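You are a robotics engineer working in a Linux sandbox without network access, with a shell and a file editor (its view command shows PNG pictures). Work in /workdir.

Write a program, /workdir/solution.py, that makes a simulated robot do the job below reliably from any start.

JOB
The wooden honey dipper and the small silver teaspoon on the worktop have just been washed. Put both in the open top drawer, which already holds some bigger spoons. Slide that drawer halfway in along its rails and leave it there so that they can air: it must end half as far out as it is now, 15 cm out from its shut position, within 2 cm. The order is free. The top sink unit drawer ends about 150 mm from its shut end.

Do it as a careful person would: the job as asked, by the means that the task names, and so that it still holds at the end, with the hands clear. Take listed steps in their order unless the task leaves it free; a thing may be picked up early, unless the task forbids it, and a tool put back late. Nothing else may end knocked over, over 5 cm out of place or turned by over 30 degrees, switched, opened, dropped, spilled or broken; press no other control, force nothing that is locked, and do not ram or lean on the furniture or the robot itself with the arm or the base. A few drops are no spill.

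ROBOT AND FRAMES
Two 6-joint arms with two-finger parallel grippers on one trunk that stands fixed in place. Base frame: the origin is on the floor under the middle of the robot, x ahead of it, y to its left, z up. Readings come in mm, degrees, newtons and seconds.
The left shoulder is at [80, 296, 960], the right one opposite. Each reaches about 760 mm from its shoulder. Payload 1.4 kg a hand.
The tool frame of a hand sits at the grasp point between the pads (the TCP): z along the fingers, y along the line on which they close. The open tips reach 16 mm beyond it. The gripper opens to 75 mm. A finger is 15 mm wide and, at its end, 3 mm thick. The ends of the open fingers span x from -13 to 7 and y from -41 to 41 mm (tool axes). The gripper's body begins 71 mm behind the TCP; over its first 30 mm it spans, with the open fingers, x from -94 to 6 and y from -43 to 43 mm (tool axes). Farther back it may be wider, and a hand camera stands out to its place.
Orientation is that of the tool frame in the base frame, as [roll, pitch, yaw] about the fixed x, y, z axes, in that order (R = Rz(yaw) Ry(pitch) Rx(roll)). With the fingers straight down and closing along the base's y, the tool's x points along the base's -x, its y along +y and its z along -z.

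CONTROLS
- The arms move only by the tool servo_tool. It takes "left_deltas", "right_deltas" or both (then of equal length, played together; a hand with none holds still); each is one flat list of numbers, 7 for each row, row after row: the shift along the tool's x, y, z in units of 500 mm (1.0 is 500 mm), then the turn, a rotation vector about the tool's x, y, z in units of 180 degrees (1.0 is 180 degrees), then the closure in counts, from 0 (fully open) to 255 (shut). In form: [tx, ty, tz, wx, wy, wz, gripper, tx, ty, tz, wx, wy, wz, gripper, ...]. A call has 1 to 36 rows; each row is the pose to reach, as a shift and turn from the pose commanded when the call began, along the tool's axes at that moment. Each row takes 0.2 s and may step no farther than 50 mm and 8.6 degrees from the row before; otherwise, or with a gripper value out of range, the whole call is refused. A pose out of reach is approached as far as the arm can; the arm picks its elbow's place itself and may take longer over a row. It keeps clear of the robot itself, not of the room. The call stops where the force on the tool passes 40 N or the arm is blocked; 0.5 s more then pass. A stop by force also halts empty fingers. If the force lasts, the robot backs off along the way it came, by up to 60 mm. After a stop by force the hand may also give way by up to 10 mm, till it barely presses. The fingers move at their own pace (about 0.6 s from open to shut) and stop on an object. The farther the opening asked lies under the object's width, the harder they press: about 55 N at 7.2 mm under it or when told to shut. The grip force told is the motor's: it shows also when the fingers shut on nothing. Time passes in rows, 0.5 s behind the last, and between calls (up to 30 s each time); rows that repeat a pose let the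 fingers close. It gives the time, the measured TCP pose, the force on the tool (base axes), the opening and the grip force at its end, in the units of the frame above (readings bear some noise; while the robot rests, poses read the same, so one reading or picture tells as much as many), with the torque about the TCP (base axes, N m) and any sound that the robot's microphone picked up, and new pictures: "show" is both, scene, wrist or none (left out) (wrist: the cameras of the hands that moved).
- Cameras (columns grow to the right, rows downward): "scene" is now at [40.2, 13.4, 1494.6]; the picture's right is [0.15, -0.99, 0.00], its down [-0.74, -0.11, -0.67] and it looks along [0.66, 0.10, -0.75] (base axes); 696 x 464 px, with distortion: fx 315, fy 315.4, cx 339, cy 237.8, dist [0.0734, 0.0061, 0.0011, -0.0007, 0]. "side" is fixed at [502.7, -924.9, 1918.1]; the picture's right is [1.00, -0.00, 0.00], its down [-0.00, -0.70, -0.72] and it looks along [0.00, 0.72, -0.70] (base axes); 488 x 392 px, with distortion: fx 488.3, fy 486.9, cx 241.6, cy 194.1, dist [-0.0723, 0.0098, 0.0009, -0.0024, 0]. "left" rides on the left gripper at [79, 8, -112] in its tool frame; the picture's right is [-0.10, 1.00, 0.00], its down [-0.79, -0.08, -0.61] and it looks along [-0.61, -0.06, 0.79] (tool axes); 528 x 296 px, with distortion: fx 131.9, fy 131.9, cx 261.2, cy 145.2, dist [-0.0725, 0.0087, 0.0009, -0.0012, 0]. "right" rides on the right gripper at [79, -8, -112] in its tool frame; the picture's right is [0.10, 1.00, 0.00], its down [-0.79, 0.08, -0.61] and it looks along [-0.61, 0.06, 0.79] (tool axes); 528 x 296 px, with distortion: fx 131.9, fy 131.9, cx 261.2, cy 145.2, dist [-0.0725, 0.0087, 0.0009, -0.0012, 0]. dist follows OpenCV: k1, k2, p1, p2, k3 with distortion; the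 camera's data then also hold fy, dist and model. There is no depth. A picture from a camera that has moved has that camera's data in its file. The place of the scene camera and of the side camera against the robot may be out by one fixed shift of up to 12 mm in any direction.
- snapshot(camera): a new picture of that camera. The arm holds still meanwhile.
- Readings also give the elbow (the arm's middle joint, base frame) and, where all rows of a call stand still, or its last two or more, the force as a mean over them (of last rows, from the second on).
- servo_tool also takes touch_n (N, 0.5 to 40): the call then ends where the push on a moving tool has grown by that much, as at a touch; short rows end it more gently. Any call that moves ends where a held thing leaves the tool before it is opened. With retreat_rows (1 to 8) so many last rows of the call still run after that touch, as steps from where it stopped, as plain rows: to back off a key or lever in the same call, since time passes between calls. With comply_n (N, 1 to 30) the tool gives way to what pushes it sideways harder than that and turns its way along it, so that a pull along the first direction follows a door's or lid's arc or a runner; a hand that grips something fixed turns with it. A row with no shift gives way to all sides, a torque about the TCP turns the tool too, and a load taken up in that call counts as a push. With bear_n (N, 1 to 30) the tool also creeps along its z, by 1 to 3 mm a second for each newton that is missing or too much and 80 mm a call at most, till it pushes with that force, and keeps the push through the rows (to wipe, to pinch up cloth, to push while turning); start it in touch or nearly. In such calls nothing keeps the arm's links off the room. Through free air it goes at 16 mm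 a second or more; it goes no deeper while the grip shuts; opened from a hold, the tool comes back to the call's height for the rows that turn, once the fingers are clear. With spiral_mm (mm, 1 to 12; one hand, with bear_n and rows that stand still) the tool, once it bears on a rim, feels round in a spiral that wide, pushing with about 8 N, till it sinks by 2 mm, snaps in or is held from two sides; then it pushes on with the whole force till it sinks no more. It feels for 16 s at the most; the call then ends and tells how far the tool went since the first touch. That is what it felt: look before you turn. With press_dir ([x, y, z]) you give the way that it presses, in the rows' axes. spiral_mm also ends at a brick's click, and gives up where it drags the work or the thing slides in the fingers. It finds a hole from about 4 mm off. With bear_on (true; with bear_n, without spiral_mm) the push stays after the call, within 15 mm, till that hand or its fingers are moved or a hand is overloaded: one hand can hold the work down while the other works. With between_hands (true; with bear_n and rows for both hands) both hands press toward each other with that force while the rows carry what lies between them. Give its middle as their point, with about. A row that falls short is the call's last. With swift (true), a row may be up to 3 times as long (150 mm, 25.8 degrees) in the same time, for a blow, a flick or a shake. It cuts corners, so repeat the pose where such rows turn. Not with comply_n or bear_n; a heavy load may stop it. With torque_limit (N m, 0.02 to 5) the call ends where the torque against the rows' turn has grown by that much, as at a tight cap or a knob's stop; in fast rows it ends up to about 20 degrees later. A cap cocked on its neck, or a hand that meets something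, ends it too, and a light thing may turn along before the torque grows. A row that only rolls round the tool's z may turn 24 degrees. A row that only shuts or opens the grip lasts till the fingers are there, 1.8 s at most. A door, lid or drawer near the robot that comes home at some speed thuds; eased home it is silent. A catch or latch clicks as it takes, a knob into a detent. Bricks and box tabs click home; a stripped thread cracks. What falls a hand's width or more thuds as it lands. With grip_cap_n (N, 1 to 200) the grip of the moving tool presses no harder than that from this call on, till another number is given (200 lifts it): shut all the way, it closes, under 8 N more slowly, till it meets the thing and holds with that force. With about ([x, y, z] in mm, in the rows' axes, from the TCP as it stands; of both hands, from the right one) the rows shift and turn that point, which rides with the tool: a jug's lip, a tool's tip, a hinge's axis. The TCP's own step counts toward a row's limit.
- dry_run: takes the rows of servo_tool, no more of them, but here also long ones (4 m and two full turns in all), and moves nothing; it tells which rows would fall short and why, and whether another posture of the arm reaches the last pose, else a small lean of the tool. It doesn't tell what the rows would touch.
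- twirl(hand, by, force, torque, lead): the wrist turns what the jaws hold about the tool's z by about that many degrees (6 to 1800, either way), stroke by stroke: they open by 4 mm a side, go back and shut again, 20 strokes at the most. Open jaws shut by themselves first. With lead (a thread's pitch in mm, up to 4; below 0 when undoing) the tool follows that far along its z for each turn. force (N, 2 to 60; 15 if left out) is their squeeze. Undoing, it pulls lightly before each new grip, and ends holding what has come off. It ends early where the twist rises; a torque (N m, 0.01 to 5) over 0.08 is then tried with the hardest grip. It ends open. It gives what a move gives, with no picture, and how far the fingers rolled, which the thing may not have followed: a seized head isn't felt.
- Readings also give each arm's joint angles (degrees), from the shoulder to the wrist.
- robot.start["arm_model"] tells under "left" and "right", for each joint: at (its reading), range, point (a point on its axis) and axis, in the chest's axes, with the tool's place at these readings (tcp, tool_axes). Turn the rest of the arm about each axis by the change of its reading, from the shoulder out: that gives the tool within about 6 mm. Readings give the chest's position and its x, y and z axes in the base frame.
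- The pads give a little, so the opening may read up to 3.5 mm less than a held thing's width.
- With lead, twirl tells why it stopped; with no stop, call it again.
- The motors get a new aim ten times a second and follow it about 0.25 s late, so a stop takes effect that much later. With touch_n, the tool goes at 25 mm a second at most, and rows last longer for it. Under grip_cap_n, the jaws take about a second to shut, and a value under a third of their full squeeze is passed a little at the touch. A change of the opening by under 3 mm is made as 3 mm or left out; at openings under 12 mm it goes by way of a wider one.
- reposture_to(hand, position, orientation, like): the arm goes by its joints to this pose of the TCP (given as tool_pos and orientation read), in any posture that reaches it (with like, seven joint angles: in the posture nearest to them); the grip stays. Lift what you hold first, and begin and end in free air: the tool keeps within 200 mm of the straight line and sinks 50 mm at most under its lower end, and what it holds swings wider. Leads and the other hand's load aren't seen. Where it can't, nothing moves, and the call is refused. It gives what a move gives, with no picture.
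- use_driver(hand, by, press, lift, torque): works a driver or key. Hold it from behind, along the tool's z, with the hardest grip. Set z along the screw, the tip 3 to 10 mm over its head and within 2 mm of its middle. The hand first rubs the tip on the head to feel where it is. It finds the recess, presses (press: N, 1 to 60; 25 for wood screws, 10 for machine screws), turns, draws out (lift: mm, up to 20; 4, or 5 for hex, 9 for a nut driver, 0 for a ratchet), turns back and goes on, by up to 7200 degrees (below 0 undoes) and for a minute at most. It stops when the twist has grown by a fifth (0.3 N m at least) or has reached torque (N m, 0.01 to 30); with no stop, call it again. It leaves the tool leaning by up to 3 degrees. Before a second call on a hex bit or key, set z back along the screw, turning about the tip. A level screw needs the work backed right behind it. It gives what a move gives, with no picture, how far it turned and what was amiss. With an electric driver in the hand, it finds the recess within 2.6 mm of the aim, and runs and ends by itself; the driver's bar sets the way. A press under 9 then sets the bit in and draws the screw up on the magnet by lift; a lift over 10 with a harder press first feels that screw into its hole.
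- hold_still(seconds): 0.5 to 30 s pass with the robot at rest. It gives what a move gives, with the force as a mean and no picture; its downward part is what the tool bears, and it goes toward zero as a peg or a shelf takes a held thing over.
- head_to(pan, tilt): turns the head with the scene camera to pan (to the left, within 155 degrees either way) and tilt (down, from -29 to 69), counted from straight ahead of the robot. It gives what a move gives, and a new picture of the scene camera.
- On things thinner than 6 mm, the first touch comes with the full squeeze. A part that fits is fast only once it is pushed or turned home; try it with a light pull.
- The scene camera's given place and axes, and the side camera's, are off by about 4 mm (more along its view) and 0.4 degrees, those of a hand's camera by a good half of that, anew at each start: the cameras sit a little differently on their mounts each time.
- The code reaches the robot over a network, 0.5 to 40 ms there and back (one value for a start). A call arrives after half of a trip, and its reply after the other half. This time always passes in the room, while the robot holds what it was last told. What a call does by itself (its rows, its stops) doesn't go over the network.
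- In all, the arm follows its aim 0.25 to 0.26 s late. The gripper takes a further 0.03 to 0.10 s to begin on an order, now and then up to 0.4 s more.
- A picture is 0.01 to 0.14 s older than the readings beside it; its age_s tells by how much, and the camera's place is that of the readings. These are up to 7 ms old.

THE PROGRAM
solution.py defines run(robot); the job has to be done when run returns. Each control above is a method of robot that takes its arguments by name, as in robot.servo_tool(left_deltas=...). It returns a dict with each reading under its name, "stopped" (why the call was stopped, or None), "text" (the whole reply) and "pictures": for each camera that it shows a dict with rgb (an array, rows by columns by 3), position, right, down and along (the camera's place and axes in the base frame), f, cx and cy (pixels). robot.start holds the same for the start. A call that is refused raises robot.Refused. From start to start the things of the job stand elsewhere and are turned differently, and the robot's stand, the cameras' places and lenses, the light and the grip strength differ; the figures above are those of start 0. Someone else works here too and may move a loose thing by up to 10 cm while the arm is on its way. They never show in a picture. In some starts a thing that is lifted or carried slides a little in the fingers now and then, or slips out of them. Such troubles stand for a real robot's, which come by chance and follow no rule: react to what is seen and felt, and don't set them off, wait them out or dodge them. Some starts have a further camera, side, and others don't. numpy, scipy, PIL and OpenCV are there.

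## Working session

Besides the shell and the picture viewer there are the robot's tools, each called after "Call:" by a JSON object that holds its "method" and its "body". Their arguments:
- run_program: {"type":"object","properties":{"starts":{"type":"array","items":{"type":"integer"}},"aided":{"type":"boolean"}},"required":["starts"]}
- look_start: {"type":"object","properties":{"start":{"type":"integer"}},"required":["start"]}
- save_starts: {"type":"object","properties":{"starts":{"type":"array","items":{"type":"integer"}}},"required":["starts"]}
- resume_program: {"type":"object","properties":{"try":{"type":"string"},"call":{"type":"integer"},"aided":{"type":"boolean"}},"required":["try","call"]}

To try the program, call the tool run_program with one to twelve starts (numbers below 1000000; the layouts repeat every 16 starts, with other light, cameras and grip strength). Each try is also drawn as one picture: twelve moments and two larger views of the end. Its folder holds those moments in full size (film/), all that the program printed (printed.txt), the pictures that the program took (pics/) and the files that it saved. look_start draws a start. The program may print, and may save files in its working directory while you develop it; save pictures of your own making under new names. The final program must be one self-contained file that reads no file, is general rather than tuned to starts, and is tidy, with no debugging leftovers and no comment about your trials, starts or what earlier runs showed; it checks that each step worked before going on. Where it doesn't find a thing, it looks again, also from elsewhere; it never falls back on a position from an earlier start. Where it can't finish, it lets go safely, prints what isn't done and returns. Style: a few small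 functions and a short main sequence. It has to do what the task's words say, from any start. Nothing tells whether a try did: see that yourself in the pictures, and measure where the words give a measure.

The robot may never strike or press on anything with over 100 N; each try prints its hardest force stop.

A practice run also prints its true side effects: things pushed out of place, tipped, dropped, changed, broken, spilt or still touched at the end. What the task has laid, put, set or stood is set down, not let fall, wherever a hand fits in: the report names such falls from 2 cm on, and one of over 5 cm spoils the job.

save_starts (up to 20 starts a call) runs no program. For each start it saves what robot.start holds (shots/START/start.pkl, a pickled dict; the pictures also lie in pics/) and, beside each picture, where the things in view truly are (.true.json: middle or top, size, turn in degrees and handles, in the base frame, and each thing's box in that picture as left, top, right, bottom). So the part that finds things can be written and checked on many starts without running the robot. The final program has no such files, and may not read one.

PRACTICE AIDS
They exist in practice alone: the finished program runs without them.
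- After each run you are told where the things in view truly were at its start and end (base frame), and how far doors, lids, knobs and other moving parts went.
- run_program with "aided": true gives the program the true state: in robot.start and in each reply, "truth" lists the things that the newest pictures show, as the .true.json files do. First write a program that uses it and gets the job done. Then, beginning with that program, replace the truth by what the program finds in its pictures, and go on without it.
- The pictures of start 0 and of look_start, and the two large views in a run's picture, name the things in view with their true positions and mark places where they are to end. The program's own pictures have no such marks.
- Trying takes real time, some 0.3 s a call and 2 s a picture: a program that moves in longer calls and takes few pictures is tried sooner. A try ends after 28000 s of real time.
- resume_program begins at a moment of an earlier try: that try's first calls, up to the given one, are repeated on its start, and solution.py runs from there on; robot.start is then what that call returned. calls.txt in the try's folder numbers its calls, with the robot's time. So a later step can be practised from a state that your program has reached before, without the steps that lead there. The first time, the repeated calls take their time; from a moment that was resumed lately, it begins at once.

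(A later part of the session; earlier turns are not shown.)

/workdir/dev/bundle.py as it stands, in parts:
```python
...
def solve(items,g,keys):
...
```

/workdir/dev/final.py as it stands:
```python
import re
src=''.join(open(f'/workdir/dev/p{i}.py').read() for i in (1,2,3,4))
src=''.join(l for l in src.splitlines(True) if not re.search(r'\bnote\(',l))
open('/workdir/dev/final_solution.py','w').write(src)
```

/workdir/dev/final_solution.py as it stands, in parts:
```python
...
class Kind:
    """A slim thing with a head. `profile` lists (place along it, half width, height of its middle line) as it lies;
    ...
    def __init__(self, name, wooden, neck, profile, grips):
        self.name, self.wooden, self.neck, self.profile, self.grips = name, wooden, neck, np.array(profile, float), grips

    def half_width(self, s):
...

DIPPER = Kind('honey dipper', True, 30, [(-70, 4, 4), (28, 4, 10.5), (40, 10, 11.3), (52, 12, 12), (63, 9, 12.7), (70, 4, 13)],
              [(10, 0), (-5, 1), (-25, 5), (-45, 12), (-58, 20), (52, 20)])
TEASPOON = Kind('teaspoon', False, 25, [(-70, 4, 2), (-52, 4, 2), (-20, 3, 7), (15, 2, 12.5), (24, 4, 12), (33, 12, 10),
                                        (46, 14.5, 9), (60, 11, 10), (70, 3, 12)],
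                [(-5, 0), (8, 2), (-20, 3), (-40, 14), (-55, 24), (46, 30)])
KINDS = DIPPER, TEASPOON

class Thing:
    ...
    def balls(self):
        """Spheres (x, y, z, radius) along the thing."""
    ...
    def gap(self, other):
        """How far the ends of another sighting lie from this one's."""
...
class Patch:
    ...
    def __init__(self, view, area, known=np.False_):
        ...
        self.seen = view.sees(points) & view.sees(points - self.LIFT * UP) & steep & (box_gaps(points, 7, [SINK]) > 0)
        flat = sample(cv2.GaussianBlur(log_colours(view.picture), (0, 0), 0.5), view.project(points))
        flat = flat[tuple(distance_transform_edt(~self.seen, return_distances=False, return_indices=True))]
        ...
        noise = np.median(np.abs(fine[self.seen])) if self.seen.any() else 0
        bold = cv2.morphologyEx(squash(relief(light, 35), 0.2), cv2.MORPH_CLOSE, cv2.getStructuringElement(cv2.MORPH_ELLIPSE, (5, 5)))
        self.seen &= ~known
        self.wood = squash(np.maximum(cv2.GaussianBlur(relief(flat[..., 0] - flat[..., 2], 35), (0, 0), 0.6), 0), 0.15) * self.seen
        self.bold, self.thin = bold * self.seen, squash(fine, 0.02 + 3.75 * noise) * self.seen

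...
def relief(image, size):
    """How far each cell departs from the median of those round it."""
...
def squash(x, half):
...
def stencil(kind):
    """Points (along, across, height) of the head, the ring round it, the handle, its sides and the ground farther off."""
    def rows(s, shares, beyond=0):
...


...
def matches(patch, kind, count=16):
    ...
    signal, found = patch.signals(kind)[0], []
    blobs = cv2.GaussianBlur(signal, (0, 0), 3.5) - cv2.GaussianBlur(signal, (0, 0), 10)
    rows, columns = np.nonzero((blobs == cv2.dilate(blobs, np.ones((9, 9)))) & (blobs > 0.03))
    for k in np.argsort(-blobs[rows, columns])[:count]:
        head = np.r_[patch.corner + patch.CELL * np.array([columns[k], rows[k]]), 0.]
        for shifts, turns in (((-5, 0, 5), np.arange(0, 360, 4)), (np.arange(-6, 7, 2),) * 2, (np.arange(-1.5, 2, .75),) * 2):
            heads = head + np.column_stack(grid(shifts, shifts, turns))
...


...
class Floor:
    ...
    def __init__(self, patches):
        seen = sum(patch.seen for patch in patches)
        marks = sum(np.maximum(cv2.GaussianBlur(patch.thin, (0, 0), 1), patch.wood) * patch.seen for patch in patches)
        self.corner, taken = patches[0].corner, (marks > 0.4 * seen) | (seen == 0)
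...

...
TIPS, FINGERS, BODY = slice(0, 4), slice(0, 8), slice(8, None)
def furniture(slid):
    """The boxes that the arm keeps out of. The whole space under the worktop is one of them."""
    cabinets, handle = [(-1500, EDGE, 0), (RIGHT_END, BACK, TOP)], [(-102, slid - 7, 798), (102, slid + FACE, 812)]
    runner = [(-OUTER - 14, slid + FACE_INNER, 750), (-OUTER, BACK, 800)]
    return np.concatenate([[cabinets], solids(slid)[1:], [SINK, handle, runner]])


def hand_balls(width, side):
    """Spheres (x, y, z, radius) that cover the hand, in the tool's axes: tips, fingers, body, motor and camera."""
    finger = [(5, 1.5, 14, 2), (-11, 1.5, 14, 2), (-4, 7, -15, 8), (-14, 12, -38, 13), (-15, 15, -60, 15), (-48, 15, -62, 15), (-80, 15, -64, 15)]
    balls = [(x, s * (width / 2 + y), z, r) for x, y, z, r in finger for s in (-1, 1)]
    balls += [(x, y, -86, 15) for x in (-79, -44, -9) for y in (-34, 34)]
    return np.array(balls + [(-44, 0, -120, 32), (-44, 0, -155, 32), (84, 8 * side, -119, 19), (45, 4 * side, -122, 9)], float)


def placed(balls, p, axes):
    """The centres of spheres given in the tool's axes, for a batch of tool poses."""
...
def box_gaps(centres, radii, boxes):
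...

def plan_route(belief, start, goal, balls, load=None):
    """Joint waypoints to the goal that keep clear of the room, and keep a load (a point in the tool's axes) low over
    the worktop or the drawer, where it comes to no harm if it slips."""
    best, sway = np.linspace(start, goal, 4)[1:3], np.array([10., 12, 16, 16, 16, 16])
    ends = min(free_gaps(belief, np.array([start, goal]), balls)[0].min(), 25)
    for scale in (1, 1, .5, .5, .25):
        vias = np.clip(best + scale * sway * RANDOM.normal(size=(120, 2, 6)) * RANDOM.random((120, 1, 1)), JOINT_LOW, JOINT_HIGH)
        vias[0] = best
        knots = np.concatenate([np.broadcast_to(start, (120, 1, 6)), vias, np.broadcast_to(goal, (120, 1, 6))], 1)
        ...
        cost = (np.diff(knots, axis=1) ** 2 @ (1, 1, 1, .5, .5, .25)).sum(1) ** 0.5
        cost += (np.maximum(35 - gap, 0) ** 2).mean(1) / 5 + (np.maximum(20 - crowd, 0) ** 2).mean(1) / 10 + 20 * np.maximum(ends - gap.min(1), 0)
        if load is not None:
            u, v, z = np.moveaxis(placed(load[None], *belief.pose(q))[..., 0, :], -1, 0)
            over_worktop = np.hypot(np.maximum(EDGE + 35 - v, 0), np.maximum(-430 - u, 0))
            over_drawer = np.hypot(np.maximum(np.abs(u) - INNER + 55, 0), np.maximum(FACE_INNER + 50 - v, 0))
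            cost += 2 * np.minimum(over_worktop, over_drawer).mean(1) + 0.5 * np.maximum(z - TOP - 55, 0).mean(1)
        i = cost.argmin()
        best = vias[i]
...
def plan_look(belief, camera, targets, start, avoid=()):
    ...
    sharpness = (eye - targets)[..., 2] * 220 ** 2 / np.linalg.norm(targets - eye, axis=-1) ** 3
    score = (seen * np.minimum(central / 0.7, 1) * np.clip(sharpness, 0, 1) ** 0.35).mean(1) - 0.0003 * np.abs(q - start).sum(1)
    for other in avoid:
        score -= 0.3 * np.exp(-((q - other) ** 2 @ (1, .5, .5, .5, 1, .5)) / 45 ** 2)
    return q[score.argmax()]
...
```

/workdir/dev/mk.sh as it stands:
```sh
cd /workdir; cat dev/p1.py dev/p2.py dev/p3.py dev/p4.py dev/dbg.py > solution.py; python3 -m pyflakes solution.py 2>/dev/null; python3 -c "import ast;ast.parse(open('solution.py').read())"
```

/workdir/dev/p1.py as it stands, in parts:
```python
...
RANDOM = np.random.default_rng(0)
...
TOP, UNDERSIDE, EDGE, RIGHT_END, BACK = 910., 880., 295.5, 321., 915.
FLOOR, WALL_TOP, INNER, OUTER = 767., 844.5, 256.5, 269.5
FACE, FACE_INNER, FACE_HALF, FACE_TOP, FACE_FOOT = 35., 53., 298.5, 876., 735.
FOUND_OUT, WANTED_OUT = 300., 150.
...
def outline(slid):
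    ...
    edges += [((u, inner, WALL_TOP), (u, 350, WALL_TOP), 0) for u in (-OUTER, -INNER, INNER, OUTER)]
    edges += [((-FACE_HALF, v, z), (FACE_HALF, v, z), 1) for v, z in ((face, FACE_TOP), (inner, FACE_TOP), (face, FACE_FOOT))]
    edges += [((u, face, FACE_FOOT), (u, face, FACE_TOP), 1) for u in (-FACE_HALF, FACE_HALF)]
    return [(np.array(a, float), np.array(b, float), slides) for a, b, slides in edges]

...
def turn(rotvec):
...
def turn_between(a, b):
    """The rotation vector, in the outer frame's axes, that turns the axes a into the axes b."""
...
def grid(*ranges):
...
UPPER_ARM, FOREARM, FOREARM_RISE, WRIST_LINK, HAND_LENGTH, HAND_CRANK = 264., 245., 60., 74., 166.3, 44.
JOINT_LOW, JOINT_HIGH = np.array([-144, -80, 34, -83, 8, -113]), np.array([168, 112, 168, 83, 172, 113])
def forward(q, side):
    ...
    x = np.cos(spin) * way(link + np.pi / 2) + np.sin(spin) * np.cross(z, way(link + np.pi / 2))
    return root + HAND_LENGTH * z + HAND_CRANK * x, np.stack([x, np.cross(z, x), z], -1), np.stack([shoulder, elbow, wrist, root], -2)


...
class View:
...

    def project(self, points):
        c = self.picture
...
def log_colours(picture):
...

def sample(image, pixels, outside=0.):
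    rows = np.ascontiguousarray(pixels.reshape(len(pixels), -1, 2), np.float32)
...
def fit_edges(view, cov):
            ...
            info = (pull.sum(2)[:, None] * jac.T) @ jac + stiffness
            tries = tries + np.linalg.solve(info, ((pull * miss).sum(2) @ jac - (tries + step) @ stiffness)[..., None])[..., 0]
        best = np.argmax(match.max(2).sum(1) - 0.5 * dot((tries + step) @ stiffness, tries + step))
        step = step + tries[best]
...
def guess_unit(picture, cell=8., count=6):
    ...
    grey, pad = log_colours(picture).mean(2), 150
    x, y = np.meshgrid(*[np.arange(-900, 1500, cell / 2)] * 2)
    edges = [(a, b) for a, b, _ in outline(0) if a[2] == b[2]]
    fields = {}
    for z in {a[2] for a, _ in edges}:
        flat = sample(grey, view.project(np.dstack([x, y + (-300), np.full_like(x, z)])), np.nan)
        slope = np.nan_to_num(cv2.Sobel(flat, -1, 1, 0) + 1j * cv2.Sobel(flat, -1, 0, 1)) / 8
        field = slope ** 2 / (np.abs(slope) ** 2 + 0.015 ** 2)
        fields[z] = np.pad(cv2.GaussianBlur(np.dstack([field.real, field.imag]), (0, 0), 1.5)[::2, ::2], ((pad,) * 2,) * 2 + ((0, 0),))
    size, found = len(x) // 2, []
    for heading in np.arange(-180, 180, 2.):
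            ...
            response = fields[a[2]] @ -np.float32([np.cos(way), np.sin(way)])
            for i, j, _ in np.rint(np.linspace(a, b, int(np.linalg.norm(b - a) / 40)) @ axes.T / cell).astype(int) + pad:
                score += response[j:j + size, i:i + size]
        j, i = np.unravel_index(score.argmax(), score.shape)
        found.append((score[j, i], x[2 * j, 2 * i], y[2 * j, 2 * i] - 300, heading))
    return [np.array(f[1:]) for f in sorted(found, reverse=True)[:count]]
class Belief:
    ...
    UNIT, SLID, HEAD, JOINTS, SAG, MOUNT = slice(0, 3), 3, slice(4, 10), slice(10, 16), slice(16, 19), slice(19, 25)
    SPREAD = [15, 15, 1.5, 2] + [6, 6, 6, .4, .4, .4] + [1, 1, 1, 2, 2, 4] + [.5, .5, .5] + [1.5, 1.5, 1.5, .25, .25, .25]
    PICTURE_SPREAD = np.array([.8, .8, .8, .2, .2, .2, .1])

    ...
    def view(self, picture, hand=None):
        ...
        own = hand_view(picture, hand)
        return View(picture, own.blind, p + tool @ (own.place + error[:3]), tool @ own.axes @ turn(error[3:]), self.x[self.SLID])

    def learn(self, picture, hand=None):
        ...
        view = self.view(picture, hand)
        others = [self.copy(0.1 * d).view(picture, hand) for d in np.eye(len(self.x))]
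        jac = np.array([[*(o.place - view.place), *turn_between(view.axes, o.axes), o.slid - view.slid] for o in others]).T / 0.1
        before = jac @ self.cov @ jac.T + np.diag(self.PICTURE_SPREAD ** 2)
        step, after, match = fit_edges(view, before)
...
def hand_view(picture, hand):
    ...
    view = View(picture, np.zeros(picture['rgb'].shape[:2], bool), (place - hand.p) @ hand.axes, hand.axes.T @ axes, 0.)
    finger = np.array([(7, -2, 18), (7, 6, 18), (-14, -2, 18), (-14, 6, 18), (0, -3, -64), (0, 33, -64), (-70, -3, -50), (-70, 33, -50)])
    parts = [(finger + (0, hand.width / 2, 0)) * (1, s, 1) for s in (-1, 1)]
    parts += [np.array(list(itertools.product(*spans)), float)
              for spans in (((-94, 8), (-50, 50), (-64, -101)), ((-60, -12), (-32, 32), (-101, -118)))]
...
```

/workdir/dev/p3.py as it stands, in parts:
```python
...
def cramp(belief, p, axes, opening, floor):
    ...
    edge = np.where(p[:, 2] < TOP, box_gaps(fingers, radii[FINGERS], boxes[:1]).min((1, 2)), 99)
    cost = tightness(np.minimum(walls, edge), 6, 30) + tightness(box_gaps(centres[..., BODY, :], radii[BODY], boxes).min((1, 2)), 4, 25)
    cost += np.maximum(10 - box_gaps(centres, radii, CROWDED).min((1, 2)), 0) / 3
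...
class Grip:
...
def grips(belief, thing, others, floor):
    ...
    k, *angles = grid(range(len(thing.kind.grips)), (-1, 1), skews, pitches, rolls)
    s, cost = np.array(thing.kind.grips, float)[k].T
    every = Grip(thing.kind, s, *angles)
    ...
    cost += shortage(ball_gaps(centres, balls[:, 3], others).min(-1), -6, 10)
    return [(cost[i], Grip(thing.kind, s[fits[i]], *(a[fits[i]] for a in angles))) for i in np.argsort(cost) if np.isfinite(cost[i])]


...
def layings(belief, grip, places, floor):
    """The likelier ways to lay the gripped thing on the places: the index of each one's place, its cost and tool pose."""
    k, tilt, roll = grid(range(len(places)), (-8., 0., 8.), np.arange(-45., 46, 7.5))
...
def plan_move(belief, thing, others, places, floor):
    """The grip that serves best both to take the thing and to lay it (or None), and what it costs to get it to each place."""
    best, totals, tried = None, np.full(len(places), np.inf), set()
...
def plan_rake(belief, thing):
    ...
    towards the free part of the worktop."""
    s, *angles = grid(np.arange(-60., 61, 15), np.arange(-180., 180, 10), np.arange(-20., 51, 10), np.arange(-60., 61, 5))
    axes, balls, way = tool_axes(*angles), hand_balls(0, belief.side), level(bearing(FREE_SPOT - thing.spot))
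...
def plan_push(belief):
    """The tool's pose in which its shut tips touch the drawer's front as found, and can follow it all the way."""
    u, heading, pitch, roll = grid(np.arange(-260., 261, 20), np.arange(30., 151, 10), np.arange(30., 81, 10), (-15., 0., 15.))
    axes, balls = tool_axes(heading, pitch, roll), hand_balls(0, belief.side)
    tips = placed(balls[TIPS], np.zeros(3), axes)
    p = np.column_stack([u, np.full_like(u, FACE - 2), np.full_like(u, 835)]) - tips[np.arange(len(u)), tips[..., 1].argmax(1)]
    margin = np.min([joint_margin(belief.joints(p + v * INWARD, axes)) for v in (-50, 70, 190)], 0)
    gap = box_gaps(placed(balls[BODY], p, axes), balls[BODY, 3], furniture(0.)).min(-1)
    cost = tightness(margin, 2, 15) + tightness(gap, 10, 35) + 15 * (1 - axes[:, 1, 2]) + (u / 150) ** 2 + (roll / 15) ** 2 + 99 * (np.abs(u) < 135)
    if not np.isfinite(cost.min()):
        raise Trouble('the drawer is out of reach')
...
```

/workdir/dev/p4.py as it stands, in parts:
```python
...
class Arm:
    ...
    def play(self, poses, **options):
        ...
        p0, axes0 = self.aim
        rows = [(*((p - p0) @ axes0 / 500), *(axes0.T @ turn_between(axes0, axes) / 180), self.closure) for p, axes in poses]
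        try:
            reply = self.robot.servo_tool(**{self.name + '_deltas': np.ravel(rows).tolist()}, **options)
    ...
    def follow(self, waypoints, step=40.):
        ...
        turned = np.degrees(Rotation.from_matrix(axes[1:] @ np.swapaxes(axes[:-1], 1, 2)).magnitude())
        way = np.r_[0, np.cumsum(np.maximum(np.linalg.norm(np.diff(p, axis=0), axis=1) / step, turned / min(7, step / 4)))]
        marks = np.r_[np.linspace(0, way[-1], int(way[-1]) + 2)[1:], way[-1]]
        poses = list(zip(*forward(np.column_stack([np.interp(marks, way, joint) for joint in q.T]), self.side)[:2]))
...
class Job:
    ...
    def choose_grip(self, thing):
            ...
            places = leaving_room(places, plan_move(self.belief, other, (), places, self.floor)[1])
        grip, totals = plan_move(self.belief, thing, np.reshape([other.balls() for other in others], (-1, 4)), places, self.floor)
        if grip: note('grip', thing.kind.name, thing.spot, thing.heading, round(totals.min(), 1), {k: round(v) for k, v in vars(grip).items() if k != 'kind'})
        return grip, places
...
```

```bash
cd /workdir && cat > /tmp/wrap.py <<'EOF'
def edit(f, pairs):
    s=open(f).read()
    for a,b in pairs:
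        assert s.count(a)==1,(f,a,s.count(a))
        s=s.replace(a,b)
    open(f,'w').write(s)
edit('dev/p1.py',[
("""    edges += [((-FACE_HALF, v, z), (FACE_HALF, v, z), 1) for v, z in ((face, FACE_TOP), (inner, FACE_TOP), (face, FACE_FOOT))]
""","""    edges += [((-FACE_HALF, v, z), (FACE_HALF, v, z), 1)
              for v, z in ((face, FACE_TOP), (inner, FACE_TOP), (face, FACE_FOOT))]
"""),
("""    return root + HAND_LENGTH * z + HAND_CRANK * x, np.stack([x, np.cross(z, x), z], -1), np.stack([shoulder, elbow, wrist, root], -2)
""","""    axes, chain = np.stack([x, np.cross(z, x), z], -1), np.stack([shoulder, elbow, wrist, root], -2)
    return root + HAND_LENGTH * z + HAND_CRANK * x, axes, chain
"""),
("""            tries = tries + np.linalg.solve(info, ((pull * miss).sum(2) @ jac - (tries + step) @ stiffness)[..., None])[..., 0]
""","""            slope = (pull * miss).sum(2) @ jac - (tries + step) @ stiffness
            tries = tries + np.linalg.solve(info, slope[..., None])[..., 0]
"""),
("""        fields[z] = np.pad(cv2.GaussianBlur(np.dstack([field.real, field.imag]), (0, 0), 1.5)[::2, ::2], ((pad,) * 2,) * 2 + ((0, 0),))
""","""        field = blurred(np.dstack([field.real, field.imag]), 1.5)[::2, ::2]
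        fields[z] = np.pad(field, ((pad, pad), (pad, pad), (0, 0)))
"""),
("""            for i, j, _ in np.rint(np.linspace(a, b, int(np.linalg.norm(b - a) / 40)) @ axes.T / cell).astype(int) + pad:
""","""            points = np.linspace(a, b, int(np.linalg.norm(b - a) / 40)) @ axes.T
            for i, j, _ in np.rint(points / cell).astype(int) + pad:
"""),
("np.dstack([x, y + (-300), np.full_like(x, z)])","np.dstack([x, y, np.full_like(x, z)])"),
("    x, y = np.meshgrid(*[np.arange(-900, 1500, cell / 2)] * 2)\n","    x, y = np.meshgrid(np.arange(-900, 1500, cell / 2), np.arange(-1200, 1200, cell / 2))\n"),
("y[2 * j, 2 * i] - 300, heading","y[2 * j, 2 * i], heading"),
("""    SPREAD = [15, 15, 1.5, 2] + [6, 6, 6, .4, .4, .4] + [1, 1, 1, 2, 2, 4] + [.5, .5, .5] + [1.5, 1.5, 1.5, .25, .25, .25]
""","""    SPREAD = np.r_[(15, 15, 1.5), 2, (6, 6, 6, .4, .4, .4), (1, 1, 1, 2, 2, 4), (.5, .5, .5),
                   (1.5, 1.5, 1.5, .25, .25, .25)]
"""),
("""        return View(picture, own.blind, p + tool @ (own.place + error[:3]), tool @ own.axes @ turn(error[3:]), self.x[self.SLID])
""","""        place, axes = p + tool @ (own.place + error[:3]), tool @ own.axes @ turn(error[3:])
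        return View(picture, own.blind, place, axes, self.x[self.SLID])
"""),
("""        others = [self.copy(0.1 * d).view(picture, hand) for d in np.eye(len(self.x))]
        jac = np.array([[*(o.place - view.place), *turn_between(view.axes, o.axes), o.slid - view.slid] for o in others]).T / 0.1
""","""        jac = np.column_stack([view.step_to(self.copy(d).view(picture, hand)) for d in 0.1 * np.eye(len(self.x))]) / 0.1
"""),
("""    def project(self, points):""","""    def step_to(self, other):
        return np.r_[other.place - self.place, turn_between(self.axes, other.axes), other.slid - self.slid]

    def project(self, points):"""),
("""    finger = np.array([(7, -2, 18), (7, 6, 18), (-14, -2, 18), (-14, 6, 18), (0, -3, -64), (0, 33, -64), (-70, -3, -50), (-70, 33, -50)])
""","""    finger = np.array([(7, -2, 18), (7, 6, 18), (-14, -2, 18), (-14, 6, 18),
                       (0, -3, -64), (0, 33, -64), (-70, -3, -50), (-70, 33, -50)])
"""),
("""def sample(image, pixels, outside=0.):""","""def blurred(image, sigma):
    return cv2.GaussianBlur(image, (0, 0), sigma)


def sample(image, pixels, outside=0.):"""),
])
edit('dev/p2.py',[
("""        self.name, self.wooden, self.neck, self.profile, self.grips = name, wooden, neck, np.array(profile, float), grips
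""","""        self.name, self.wooden, self.neck = name, wooden, neck
        self.profile, self.grips = np.array(profile, float), np.array(grips, float)
"""),
("""DIPPER = Kind('honey dipper', True, 30, [(-70, 4, 4), (28, 4, 10.5), (40, 10, 11.3), (52, 12, 12), (63, 9, 12.7), (70, 4, 13)],
              [(10, 0), (-5, 1), (-25, 5), (-45, 12), (-58, 20), (52, 20)])
TEASPOON = Kind('teaspoon', False, 25, [(-70, 4, 2), (-52, 4, 2), (-20, 3, 7), (15, 2, 12.5), (24, 4, 12), (33, 12, 10),
                                        (46, 14.5, 9), (60, 11, 10), (70, 3, 12)],
                [(-5, 0), (8, 2), (-20, 3), (-40, 14), (-55, 24), (46, 30)])
""","""DIPPER = Kind('honey dipper', wooden=True, neck=30,
              profile=[(-70, 4, 4), (28, 4, 10.5), (40, 10, 11.3), (52, 12, 12), (63, 9, 12.7), (70, 4, 13)],
              grips=[(10, 0), (-5, 1), (-25, 5), (-45, 12), (-58, 20), (52, 20)])
TEASPOON = Kind('teaspoon', wooden=False, neck=25,
                profile=[(-70, 4, 2), (-52, 4, 2), (-20, 3, 7), (15, 2, 12.5), (24, 4, 12), (33, 12, 10),
                         (46, 14.5, 9), (60, 11, 10), (70, 3, 12)],
                grips=[(-5, 0), (8, 2), (-20, 3), (-40, 14), (-55, 24), (46, 30)])
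"""),
("""        bold = cv2.morphologyEx(squash(relief(light, 35), 0.2), cv2.MORPH_CLOSE, cv2.getStructuringElement(cv2.MORPH_ELLIPSE, (5, 5)))
""","""        disc = cv2.getStructuringElement(cv2.MORPH_ELLIPSE, (5, 5))
        bold = cv2.morphologyEx(squash(relief(light, 35), 0.2), cv2.MORPH_CLOSE, disc)
"""),
("cv2.GaussianBlur(relief(flat[..., 0] - flat[..., 2], 35), (0, 0), 0.6)","blurred(relief(flat[..., 0] - flat[..., 2], 35), 0.6)"),
("cv2.GaussianBlur(log_colours(view.picture), (0, 0), 0.5)","blurred(log_colours(view.picture), 0.5)"),
("cv2.GaussianBlur(signal, (0, 0), 3.5) - cv2.GaussianBlur(signal, (0, 0), 10)","blurred(signal, 3.5) - blurred(signal, 10)"),
("cv2.GaussianBlur(patch.thin, (0, 0), 1)","blurred(patch.thin, 1)"),
("the handle, its sides and the ground farther off.","the handle, its sides and the ground beyond."),
("""    for k in np.argsort(-blobs[rows, columns])[:count]:
""","""    coarse, fine, finest = ((-5, 0, 5), range(0, 360, 4)), (range(-6, 7, 2),) * 2, (np.arange(-1.5, 2, .75),) * 2
    for k in np.argsort(-blobs[rows, columns])[:count]:
"""),
("(((-5, 0, 5), np.arange(0, 360, 4)), (np.arange(-6, 7, 2),) * 2, (np.arange(-1.5, 2, .75),) * 2):","(coarse, fine, finest):"),
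("""(-14, 12, -38, 13), (-15, 15, -60, 15), (-48, 15, -62, 15), (-80, 15, -64, 15)]""","""(-14, 12, -38, 13),
              (-15, 15, -60, 15), (-48, 15, -62, 15), (-80, 15, -64, 15)]"""),
("""    return np.array(balls + [(-44, 0, -120, 32), (-44, 0, -155, 32), (84, 8 * side, -119, 19), (45, 4 * side, -122, 9)], float)
""","""    balls += [(-44, 0, -120, 32), (-44, 0, -155, 32), (84, 8 * side, -119, 19), (45, 4 * side, -122, 9)]
    return np.array(balls, float)
"""),
("""        vias = np.clip(best + scale * sway * RANDOM.normal(size=(120, 2, 6)) * RANDOM.random((120, 1, 1)), JOINT_LOW, JOINT_HIGH)
""","""        changes = scale * sway * RANDOM.normal(size=(120, 2, 6)) * RANDOM.random((120, 1, 1))
        vias = np.clip(best + changes, JOINT_LOW, JOINT_HIGH)
"""),
(""" / 10 + 20 * np.maximum(ends - gap.min(1), 0)
        if load is not None:
            u, v, z = np.moveaxis(placed(load[None], *belief.pose(q))[..., 0, :], -1, 0)
            over_worktop = np.hypot(np.maximum(EDGE + 35 - v, 0), np.maximum(-430 - u, 0))
            over_drawer = np.hypot(np.maximum(np.abs(u) - INNER + 55, 0), np.maximum(FACE_INNER + 50 - v, 0))
            cost += 2 * np.minimum(over_worktop, over_drawer).mean(1) + 0.5 * np.maximum(z - TOP - 55, 0).mean(1)
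""",""" / 10
        cost += 20 * np.maximum(ends - gap.min(1), 0)
        if load is not None:
            cost += fall_risk(placed(load[None], *belief.pose(q))[..., 0, :]).mean(1)
"""),
('''def plan_route(belief, start, goal, balls, load=None):
    """Joint waypoints to the goal that keep clear of the room, and keep a load (a point in the tool's axes) low over
    the worktop or the drawer, where it comes to no harm if it slips."""
''','''def fall_risk(points):
    """A cost for carrying a thing anywhere but low over the worktop or the drawer, where a slip does no harm."""
    u, v, z = np.moveaxis(points, -1, 0)
    off_worktop = np.hypot(np.maximum(EDGE + 35 - v, 0), np.maximum(-430 - u, 0))
    off_drawer = np.hypot(np.maximum(np.abs(u) - INNER + 55, 0), np.maximum(FACE_INNER + 50 - v, 0))
    return 2 * np.minimum(off_worktop, off_drawer) + 0.5 * np.maximum(z - TOP - 55, 0)


def plan_route(belief, start, goal, balls, load=None):
    """Joint waypoints to the goal that keep clear of the room; `load` is a held thing's place in the tool's axes."""
'''),
(""" ** 0.35).mean(1) - 0.0003 * np.abs(q - start).sum(1)
""",""" ** 0.35).mean(1)
    score -= 0.0003 * np.abs(q - start).sum(1)
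"""),
])
edit('dev/p3.py',[
("""6, 30) + tightness(box_gaps(centres[..., BODY, :]""","""6, 30)
    cost += tightness(box_gaps(centres[..., BODY, :]"""),
("np.array(thing.kind.grips, float)[k].T","thing.kind.grips[k].T"),
("""for a in angles))) for i in np.argsort(cost) if np.isfinite(cost[i])]""","""for a in angles)))
            for i in np.argsort(cost) if np.isfinite(cost[i])]"""),
("The likelier ways to lay the gripped thing on the places: the index of each one's place, its cost and tool pose.","The likelier ways to lay the gripped thing down: for each the index of its place, its cost and the tool's pose."),
("The grip that serves best both to take the thing and to lay it (or None), and what it costs to get it to each place.","The best grip both to take the thing and to lay it (or None), and the cost of getting it to each place."),
("grid(np.arange(-60., 61, 15), np.arange(-180., 180, 10), np.arange(-20., 51, 10), np.arange(-60., 61, 5))","grid(range(-60, 61, 15), range(-180, 180, 10), range(-20, 51, 10), range(-60, 61, 5))"),
("grid(np.arange(-260., 261, 20), np.arange(30., 151, 10), np.arange(30., 81, 10), (-15., 0., 15.))","grid(range(-260, 261, 20), range(30, 151, 10), range(30, 81, 10), (-15, 0, 15))"),
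("""    p = np.column_stack([u, np.full_like(u, FACE - 2), np.full_like(u, 835)]) - tips[np.arange(len(u)), tips[..., 1].argmax(1)]
""","""    p = np.outer(u, (1, 0, 0)) + (0, FACE - 2, FACE_TOP - 41) - tips[np.arange(len(u)), tips[..., 1].argmax(1)]
"""),
(""" + (u / 150) ** 2 + (roll / 15) ** 2 + 99 * (np.abs(u) < 135)""",""" + (roll / 15) ** 2
    cost += (u / 150) ** 2 + 99 * (np.abs(u) < HANDLE_HALF + 33)"""),
])
edit('dev/p2.py',[
("""    cabinets, handle = [(-1500, EDGE, 0), (RIGHT_END, BACK, TOP)], [(-102, slid - 7, 798), (102, slid + FACE, 812)]
""","""    cabinets = [(-1500, EDGE, 0), (RIGHT_END, BACK, TOP)]
    handle = [(-HANDLE_HALF, slid - 7, 798), (HANDLE_HALF, slid + FACE, 812)]
"""),
])
edit('dev/p1.py',[("FACE_TOP, FACE_FOOT = 35., 53., 298.5, 876., 735.","FACE_TOP, FACE_FOOT, HANDLE_HALF = 35., 53., 298.5, 876., 735., 102.")])
edit('dev/p4.py',[
("""turn_between(axes0, axes) / 180), self.closure) for p, axes in poses]""","""turn_between(axes0, axes) / 180), self.closure)
                for p, axes in poses]"""),
("""        way = np.r_[0, np.cumsum(np.maximum(np.linalg.norm(np.diff(p, axis=0), axis=1) / step, turned / min(7, step / 4)))]
""","""        shifted = np.linalg.norm(np.diff(p, axis=0), axis=1)
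        way = np.r_[0, np.cumsum(np.maximum(shifted / step, turned / min(7, step / 4)))]
"""),
("""        grip, totals = plan_move(self.belief, thing, np.reshape([other.balls() for other in others], (-1, 4)), places, self.floor)
""","""        balls = np.reshape([other.balls() for other in others], (-1, 4))
        grip, totals = plan_move(self.belief, thing, balls, places, self.floor)
"""),
])
EOF
python3 /tmp/wrap.py && python3 dev/final.py && awk 'length>120{print FILENAME":"FNR": "$0}' dev/final_solution.py; sh dev/mk.sh; wc -l dev/final_solution.py; sed -n '/^class Job/,$p' dev/final_solution.py
```

```text
dev/final_solution.py:799:     """The likelier ways to lay the gripped thing down: for each the index of its place, its cost and the tool's pose."""
1201 dev/final_solution.py
class Job:
    """What is known of the room, and the steps of the work."""

    def __init__(self, robot):
        self.robot, self.arms = robot, [Arm(robot, 'left'), Arm(robot, 'right')]
        self.things, self.looked_from, self.taken_at = {}, [], {}

    def find_unit(self):
        """Find the sink unit, and give the picking to the arm that is nearer to the free part of its worktop."""
        picture = self.robot.start['pictures']['scene']
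        for arm in self.arms:
            arm.rise()
        for pan in (None, 0., 45., -45., 90.):
            if pan is not None:
                picture = self.robot.head_to(pan=pan, tilt=48.)['pictures']['scene']
            beliefs = [Belief(guess) for guess in guess_unit(picture)]
            fits = [belief.learn(picture)[1].sum() for belief in beliefs]
            if max(fits) > 55:
                break
        else:
            raise Trouble('the sink unit is not to be seen')
        self.belief, self.eye = beliefs[np.argmax(fits)], camera_pose(picture)[0]
        self.arm, self.other = self.arms[::1 if self.belief.to_base(np.array([-280., 400, 0]))[0][1] > 0 else -1]
        self.belief.side = self.arm.side
        self.camera = hand_view(self.robot.start['pictures'][self.arm.name], Reading(self.robot.start, self.arm.name))
        self.other.follow([FOLDED])

    def go(self, q):
        """Take the working arm, with what it holds, through free air to the joints q."""
        if self.arm.holds():
            balls = np.r_[hand_balls(10, self.arm.side), self.grip.load()]
            self.arm.follow(plan_route(self.belief, self.arm.now.q, q, balls, PINCH), 25.)
        else:
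            self.arm.follow(plan_route(self.belief, self.arm.now.q, q, hand_balls(self.arm.now.width, self.arm.side)))
            if self.arm.now.width < 70:
                self.arm.work_fingers(75)

    def park(self):
        self.go(plan_park(self.belief, self.belief.to_unit(self.eye)[0], self.arm.now.q))

    def learn(self, picture, hand=None):
        """Take in the picture if the unit's edges fit it well. Gives its View and whether they did."""
        belief = self.belief.copy()
        fit = belief.learn(picture, hand)[1]
        if fit.mean() > 0.38:
            self.belief = belief
        return self.belief.view(picture, hand), fit.mean() > 0.38

    def head_look(self, target):
        way = self.belief.to_base(np.array(target, float))[0] - self.eye
        tilt = np.degrees(np.arctan2(-way[2], np.hypot(*way[:2])))
        return self.learn(self.robot.head_to(pan=float(bearing(way)), tilt=float(min(tilt, 68)))['pictures']['scene'])

    def overview(self):
        """Move the working arm out of the way and look at the worktop and the drawer with the head."""
        self.park()
        return self.head_look((-130, 280, 880))[0]

    def hand_look(self, targets=None):
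        """A picture from the hand, from a new place that shows the targets, or else from where it is."""
        if targets is not None:
            self.looked_from.append(plan_look(self.belief, self.camera, targets, self.arm.now.q, self.looked_from))
            self.go(self.looked_from[-1])
        return self.learn(self.robot.snapshot(camera=self.arm.name)['pictures'][self.arm.name], self.arm.now)

    def survey(self):
        """Find the things, learn how the hand truly stands from the drawer's edges, and map the drawer's floor."""
        view = self.overview()
        self.things = {kind: spot(Patch(view, WORKTOP), kind) for kind in KINDS}
        patches = [Patch(view, DRAWER)]
        for _ in range(7):
            view, fitted = self.hand_look(spread((-250, 60), (100, 290), FLOOR + 40))
            patches += [Patch(view, DRAWER)] * int(fitted)
            if len(patches) == 4:
                self.floor = Floor(patches)
                return
        raise Trouble("the hand's camera doesn't make out the drawer")

    def search(self, kind):
        """Look for the kind with the head and then from several places with the hand; in the drawer too, if it has
        been in the hand."""
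        worktop, drawer = spread((-480, 310), (-60, 560), TOP + 2), spread((-230, 70), (200, 290), FLOOR + 2)
        carried = kind in self.taken_at
        for targets in (None, drawer, worktop, drawer, worktop) if carried else (None, worktop, worktop, worktop):
            view = self.overview() if targets is None else self.hand_look(targets)[0]
            thing = spot(Patch(view, WORKTOP), kind) or carried and spot(self.floor.news(view), kind)
            if thing:
                return thing
        raise Trouble(f'the {kind.name} is not to be seen')

    def on_worktop(self):
        return [thing for thing in self.things.values() if thing and thing.spot[2] == TOP]

    def choose_grip(self, thing):
        """The grip for the thing (or None), and the places for it that leave room for the one after it."""
        others, places = self.on_worktop(), berths(self.belief, self.floor)
        for other in others:
            places = leaving_room(places, plan_move(self.belief, other, (), places, self.floor)[1])
        balls = np.reshape([other.balls() for other in others], (-1, 4))
        grip, totals = plan_move(self.belief, thing, balls, places, self.floor)
        return grip, places

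    def hover(self, thing):
        """Bring the open hand over the thing and look at it afresh, until it lies where the grip was chosen for."""
        for _ in range(4):
            self.grip, self.places = self.choose_grip(thing)
            if self.grip is None:
                self.draw_nearer(thing)
                raise Mishap(f'the {thing.kind.name} lies too far for a grip')
            p, axes = self.grip.pose(thing)
            self.go(self.belief.joints(raised(p, axes, LOOK), axes))
            seen = spot(Patch(self.hand_look()[0], WORKTOP), thing.kind, thing)
            if seen is None:
                break
            if thing.gap(seen) < 15 and joint_margin(self.belief.joints(*self.grip.pose(seen))) > -2:
                return seen
            thing = seen
        raise Mishap(f'the {thing.kind.name} is no longer where it was seen')

    def lower(self, p, axes, press):
        """Bring the tool down to the pose, and on until it is aimed `press` mm below it."""
        for height in (30, 15, 7, 2, -2, -4, -4, -4, -6):
            now, aim = (self.belief.pose(q)[0][2] - p[2] for q in (self.arm.now.q, self.arm.aimed()))
            if aim < -press:
                return
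            self.arm.nudge(self.belief.joints(raised(p, axes, max(height, now - aim - press - 2)), axes), 10.)

    def lift(self):
        p, axes = self.belief.pose(self.arm.now.q)
        self.arm.follow([self.belief.joints(raised(p, axes, height), axes) for height in (15, HOVER + 5)], 12.)

    def draw_nearer(self, thing):
        p, axes, stroke = plan_rake(self.belief, thing)
        self.go(self.belief.joints(raised(p, axes, LOOK), axes))
        self.arm.work_fingers(0)
        self.lower(p, axes, 12.)
        self.arm.shift(self.belief, stroke, 10.)
        self.lift()

    def check_hold(self):
        if not self.arm.holds():
            raise Mishap(f'the {self.grip.kind.name} is not in the hand')

    def pick(self, thing):
        thing = self.hover(thing)
        pose = self.grip.pose(thing)
        self.arm.open_to(self.grip.opening)
        self.lower(*pose, 11.)
        self.arm.work_fingers(0)
        self.check_hold()
        self.taken_at[thing.kind] = pose
        self.lift()
        self.check_hold()

    def set_down(self, p, axes):
        """Carry the gripped thing to the tool's pose, and let go of it there."""
        self.go(self.belief.joints(raised(p, axes, HOVER), axes))
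        self.check_hold()
        self.lower(p, axes, 2.)
        self.check_hold()
        self.arm.work_fingers(self.arm.now.width + 16)
        self.lift()

    def lay(self):
        """Lay the gripped thing in the drawer. Gives it as it is then seen, or else as the hand left it."""
        k, cost, p, axes = layings(self.belief, self.grip, self.places, self.floor)
        i = cost.argmin()
        if np.isinf(cost[i]):
            raise Trouble(f'the drawer has no place for the {self.grip.kind.name}')
        u, v, heading, _ = self.places[k[i]]
        self.places[np.linalg.norm(self.places[:, :2] - (u, v), axis=1) < 30, 3] += 10  # another try goes elsewhere
        self.set_down(p[i], axes[i])
        laid = Thing(self.grip.kind, (u, v, FLOOR), heading)
        return spot(self.floor.news(self.hand_look()[0]), laid.kind, laid) or laid

    def stow(self, kind):
        """Put the kind into the drawer, unless it already lies there."""
        thing = self.things.pop(kind, None)
        if not self.arm.holds():
            thing = thing or self.search(kind)
            if thing.spot[2] == TOP:
                self.pick(thing)
        self.things[kind] = self.lay() if self.arm.holds() else thing
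        self.floor.add(self.things[kind])

    def check_worktop(self):
        """Take note of any thing that the head still sees on the worktop."""
        patch = Patch(self.overview(), WORKTOP)
        self.things.update({kind: thing for kind in KINDS if (thing := spot(patch, kind))})

    def measure_drawer(self, expected):
        """How far the drawer has been pushed in, from a head picture."""
        for target in ((0, 150, 850), (-60, 200, 800), (60, 100, 850)):
            self.belief.expect_slid(expected)
            if self.head_look(target)[1]:
                return self.belief.x[Belief.SLID]
        raise Trouble("the drawer can't be made out")

    def slide_drawer(self):
        """Push the drawer's front with the free hand's shut tips, in ever shorter strokes, each measured by sight."""
        arm, rough, wanted = self.other, Belief(self.belief.x[Belief.UNIT], self.other.side), FOUND_OUT - WANTED_OUT
        p, axes = plan_push(rough)
        self.park()
        slid = rough.x[Belief.SLID] = self.belief.x[Belief.SLID]
        arm.open_to(0)
        arm.follow(plan_route(rough, arm.now.q, rough.joints(p + (slid - 50) * INWARD, axes), hand_balls(75, arm.side)))
        more = 40 + 0.8 * (wanted - slid)
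        for _ in range(10):
            arm.shift(rough, more * INWARD, 8.)
            slid = self.measure_drawer(max(slid, rough.pose(arm.now.q)[0][1] - p[1]))
            more = 0.9 * (wanted - slid)
            if more < 3:
                break
        arm.shift(rough, -90 * INWARD, 15.)
        rough.x[Belief.SLID] = slid
        arm.follow(plan_route(rough, arm.now.q, FOLDED, hand_balls(0, arm.side)))
        out = FOUND_OUT - self.measure_drawer(slid)
        if abs(out - WANTED_OUT) > 12:
            raise (Mishap if out > WANTED_OUT else Trouble)(f'the drawer stands {out:.0f} mm out')
        print(f'The drawer stands {out:.0f} mm out.')

    def recover(self):
        """After a mishap, free an empty hand of what is between its fingers, and lift it off what is under it."""
        with contextlib.suppress(Mishap):
            if self.arm.closure == 255 and not self.arm.holds():
                self.arm.work_fingers(RELEASE_OPENING)
            p = self.belief.pose(self.arm.now.q)[0]
            if p[2] < (TOP if p[1] > EDGE - 20 else FLOOR) + HOVER:
                self.lift()

    def let_go(self):
        """Put back what the hand still holds, and take the hand out of the way."""
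        with contextlib.suppress(Trouble):
            if self.arm.holds():
                self.set_down(*self.taken_at[self.grip.kind])
            self.park()

    def persist(self, step, *details):
        """Do the step, and again after mishaps. Where it can't be done, let go and give the reason."""
        for tries_left in reversed(range(10)):
            try:
                return step(*details)
            except Trouble as trouble:
                self.recover()
                if not (tries_left and isinstance(trouble, Mishap)):
                    self.let_go()
                    return trouble


def run(robot):
    job = Job(robot)
    try:
        job.find_unit()
    except Trouble as trouble:
        return print('Nothing is done:', trouble)
    if trouble := job.persist(job.survey):
        return print('Nothing is done:', trouble)
    troubles = {kind.name: job.persist(job.stow, kind) for kind in KINDS}
    job.persist(job.check_worktop)
    for thing in job.on_worktop():
        troubles[thing.kind.name] = job.persist(job.stow, thing.kind)
    troubles['drawer'] = job.persist(job.slide_drawer)
    for part, trouble in troubles.items():
        print(f'{part}: not done, as {trouble}' if trouble else f'{part}: done')
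```

```bash
cd /workdir && sed -i "s/The likelier ways to lay the gripped thing down: for each the index of its place, its cost and the tool's pose./The likelier ways to lay the gripped thing down: for each its place's index, its cost and the tool's pose./" dev/p3.py && sh dev/mk.sh && cat > /tmp/pf.py <<'EOF'
import pickle,glob,numpy as np
for d in sorted(glob.glob('/workdir/runs/0[01][0479]_*')):
    try: L=pickle.load(open(d+'/log.pkl','rb'))
    except Exception as e: continue
    f=[np.linalg.norm(r['right_ft_force']) for k,kw,r in L[5:] if k=='servo_tool' and 'right_deltas' in kw]
    g=[np.linalg.norm(r['left_ft_force']) for k,kw,r in L[5:] if k=='servo_tool' and 'left_deltas' in kw]
    if f: print(d.split('/')[-1],np.round(f).astype(int),round(max(g)),end=' | ')
EOF
python3 /tmp/pf.py
```

```text
Traceback (most recent call last):
  File "/tmp/pf.py", line 5, in <module>
    f=[np.linalg.norm(r['right_ft_force']) for k,kw,r in L[5:] if k=='servo_tool' and 'right_deltas' in kw]
                                               ^^^^^^
ValueError: not enough values to unpack (expected 3, got 2)
```

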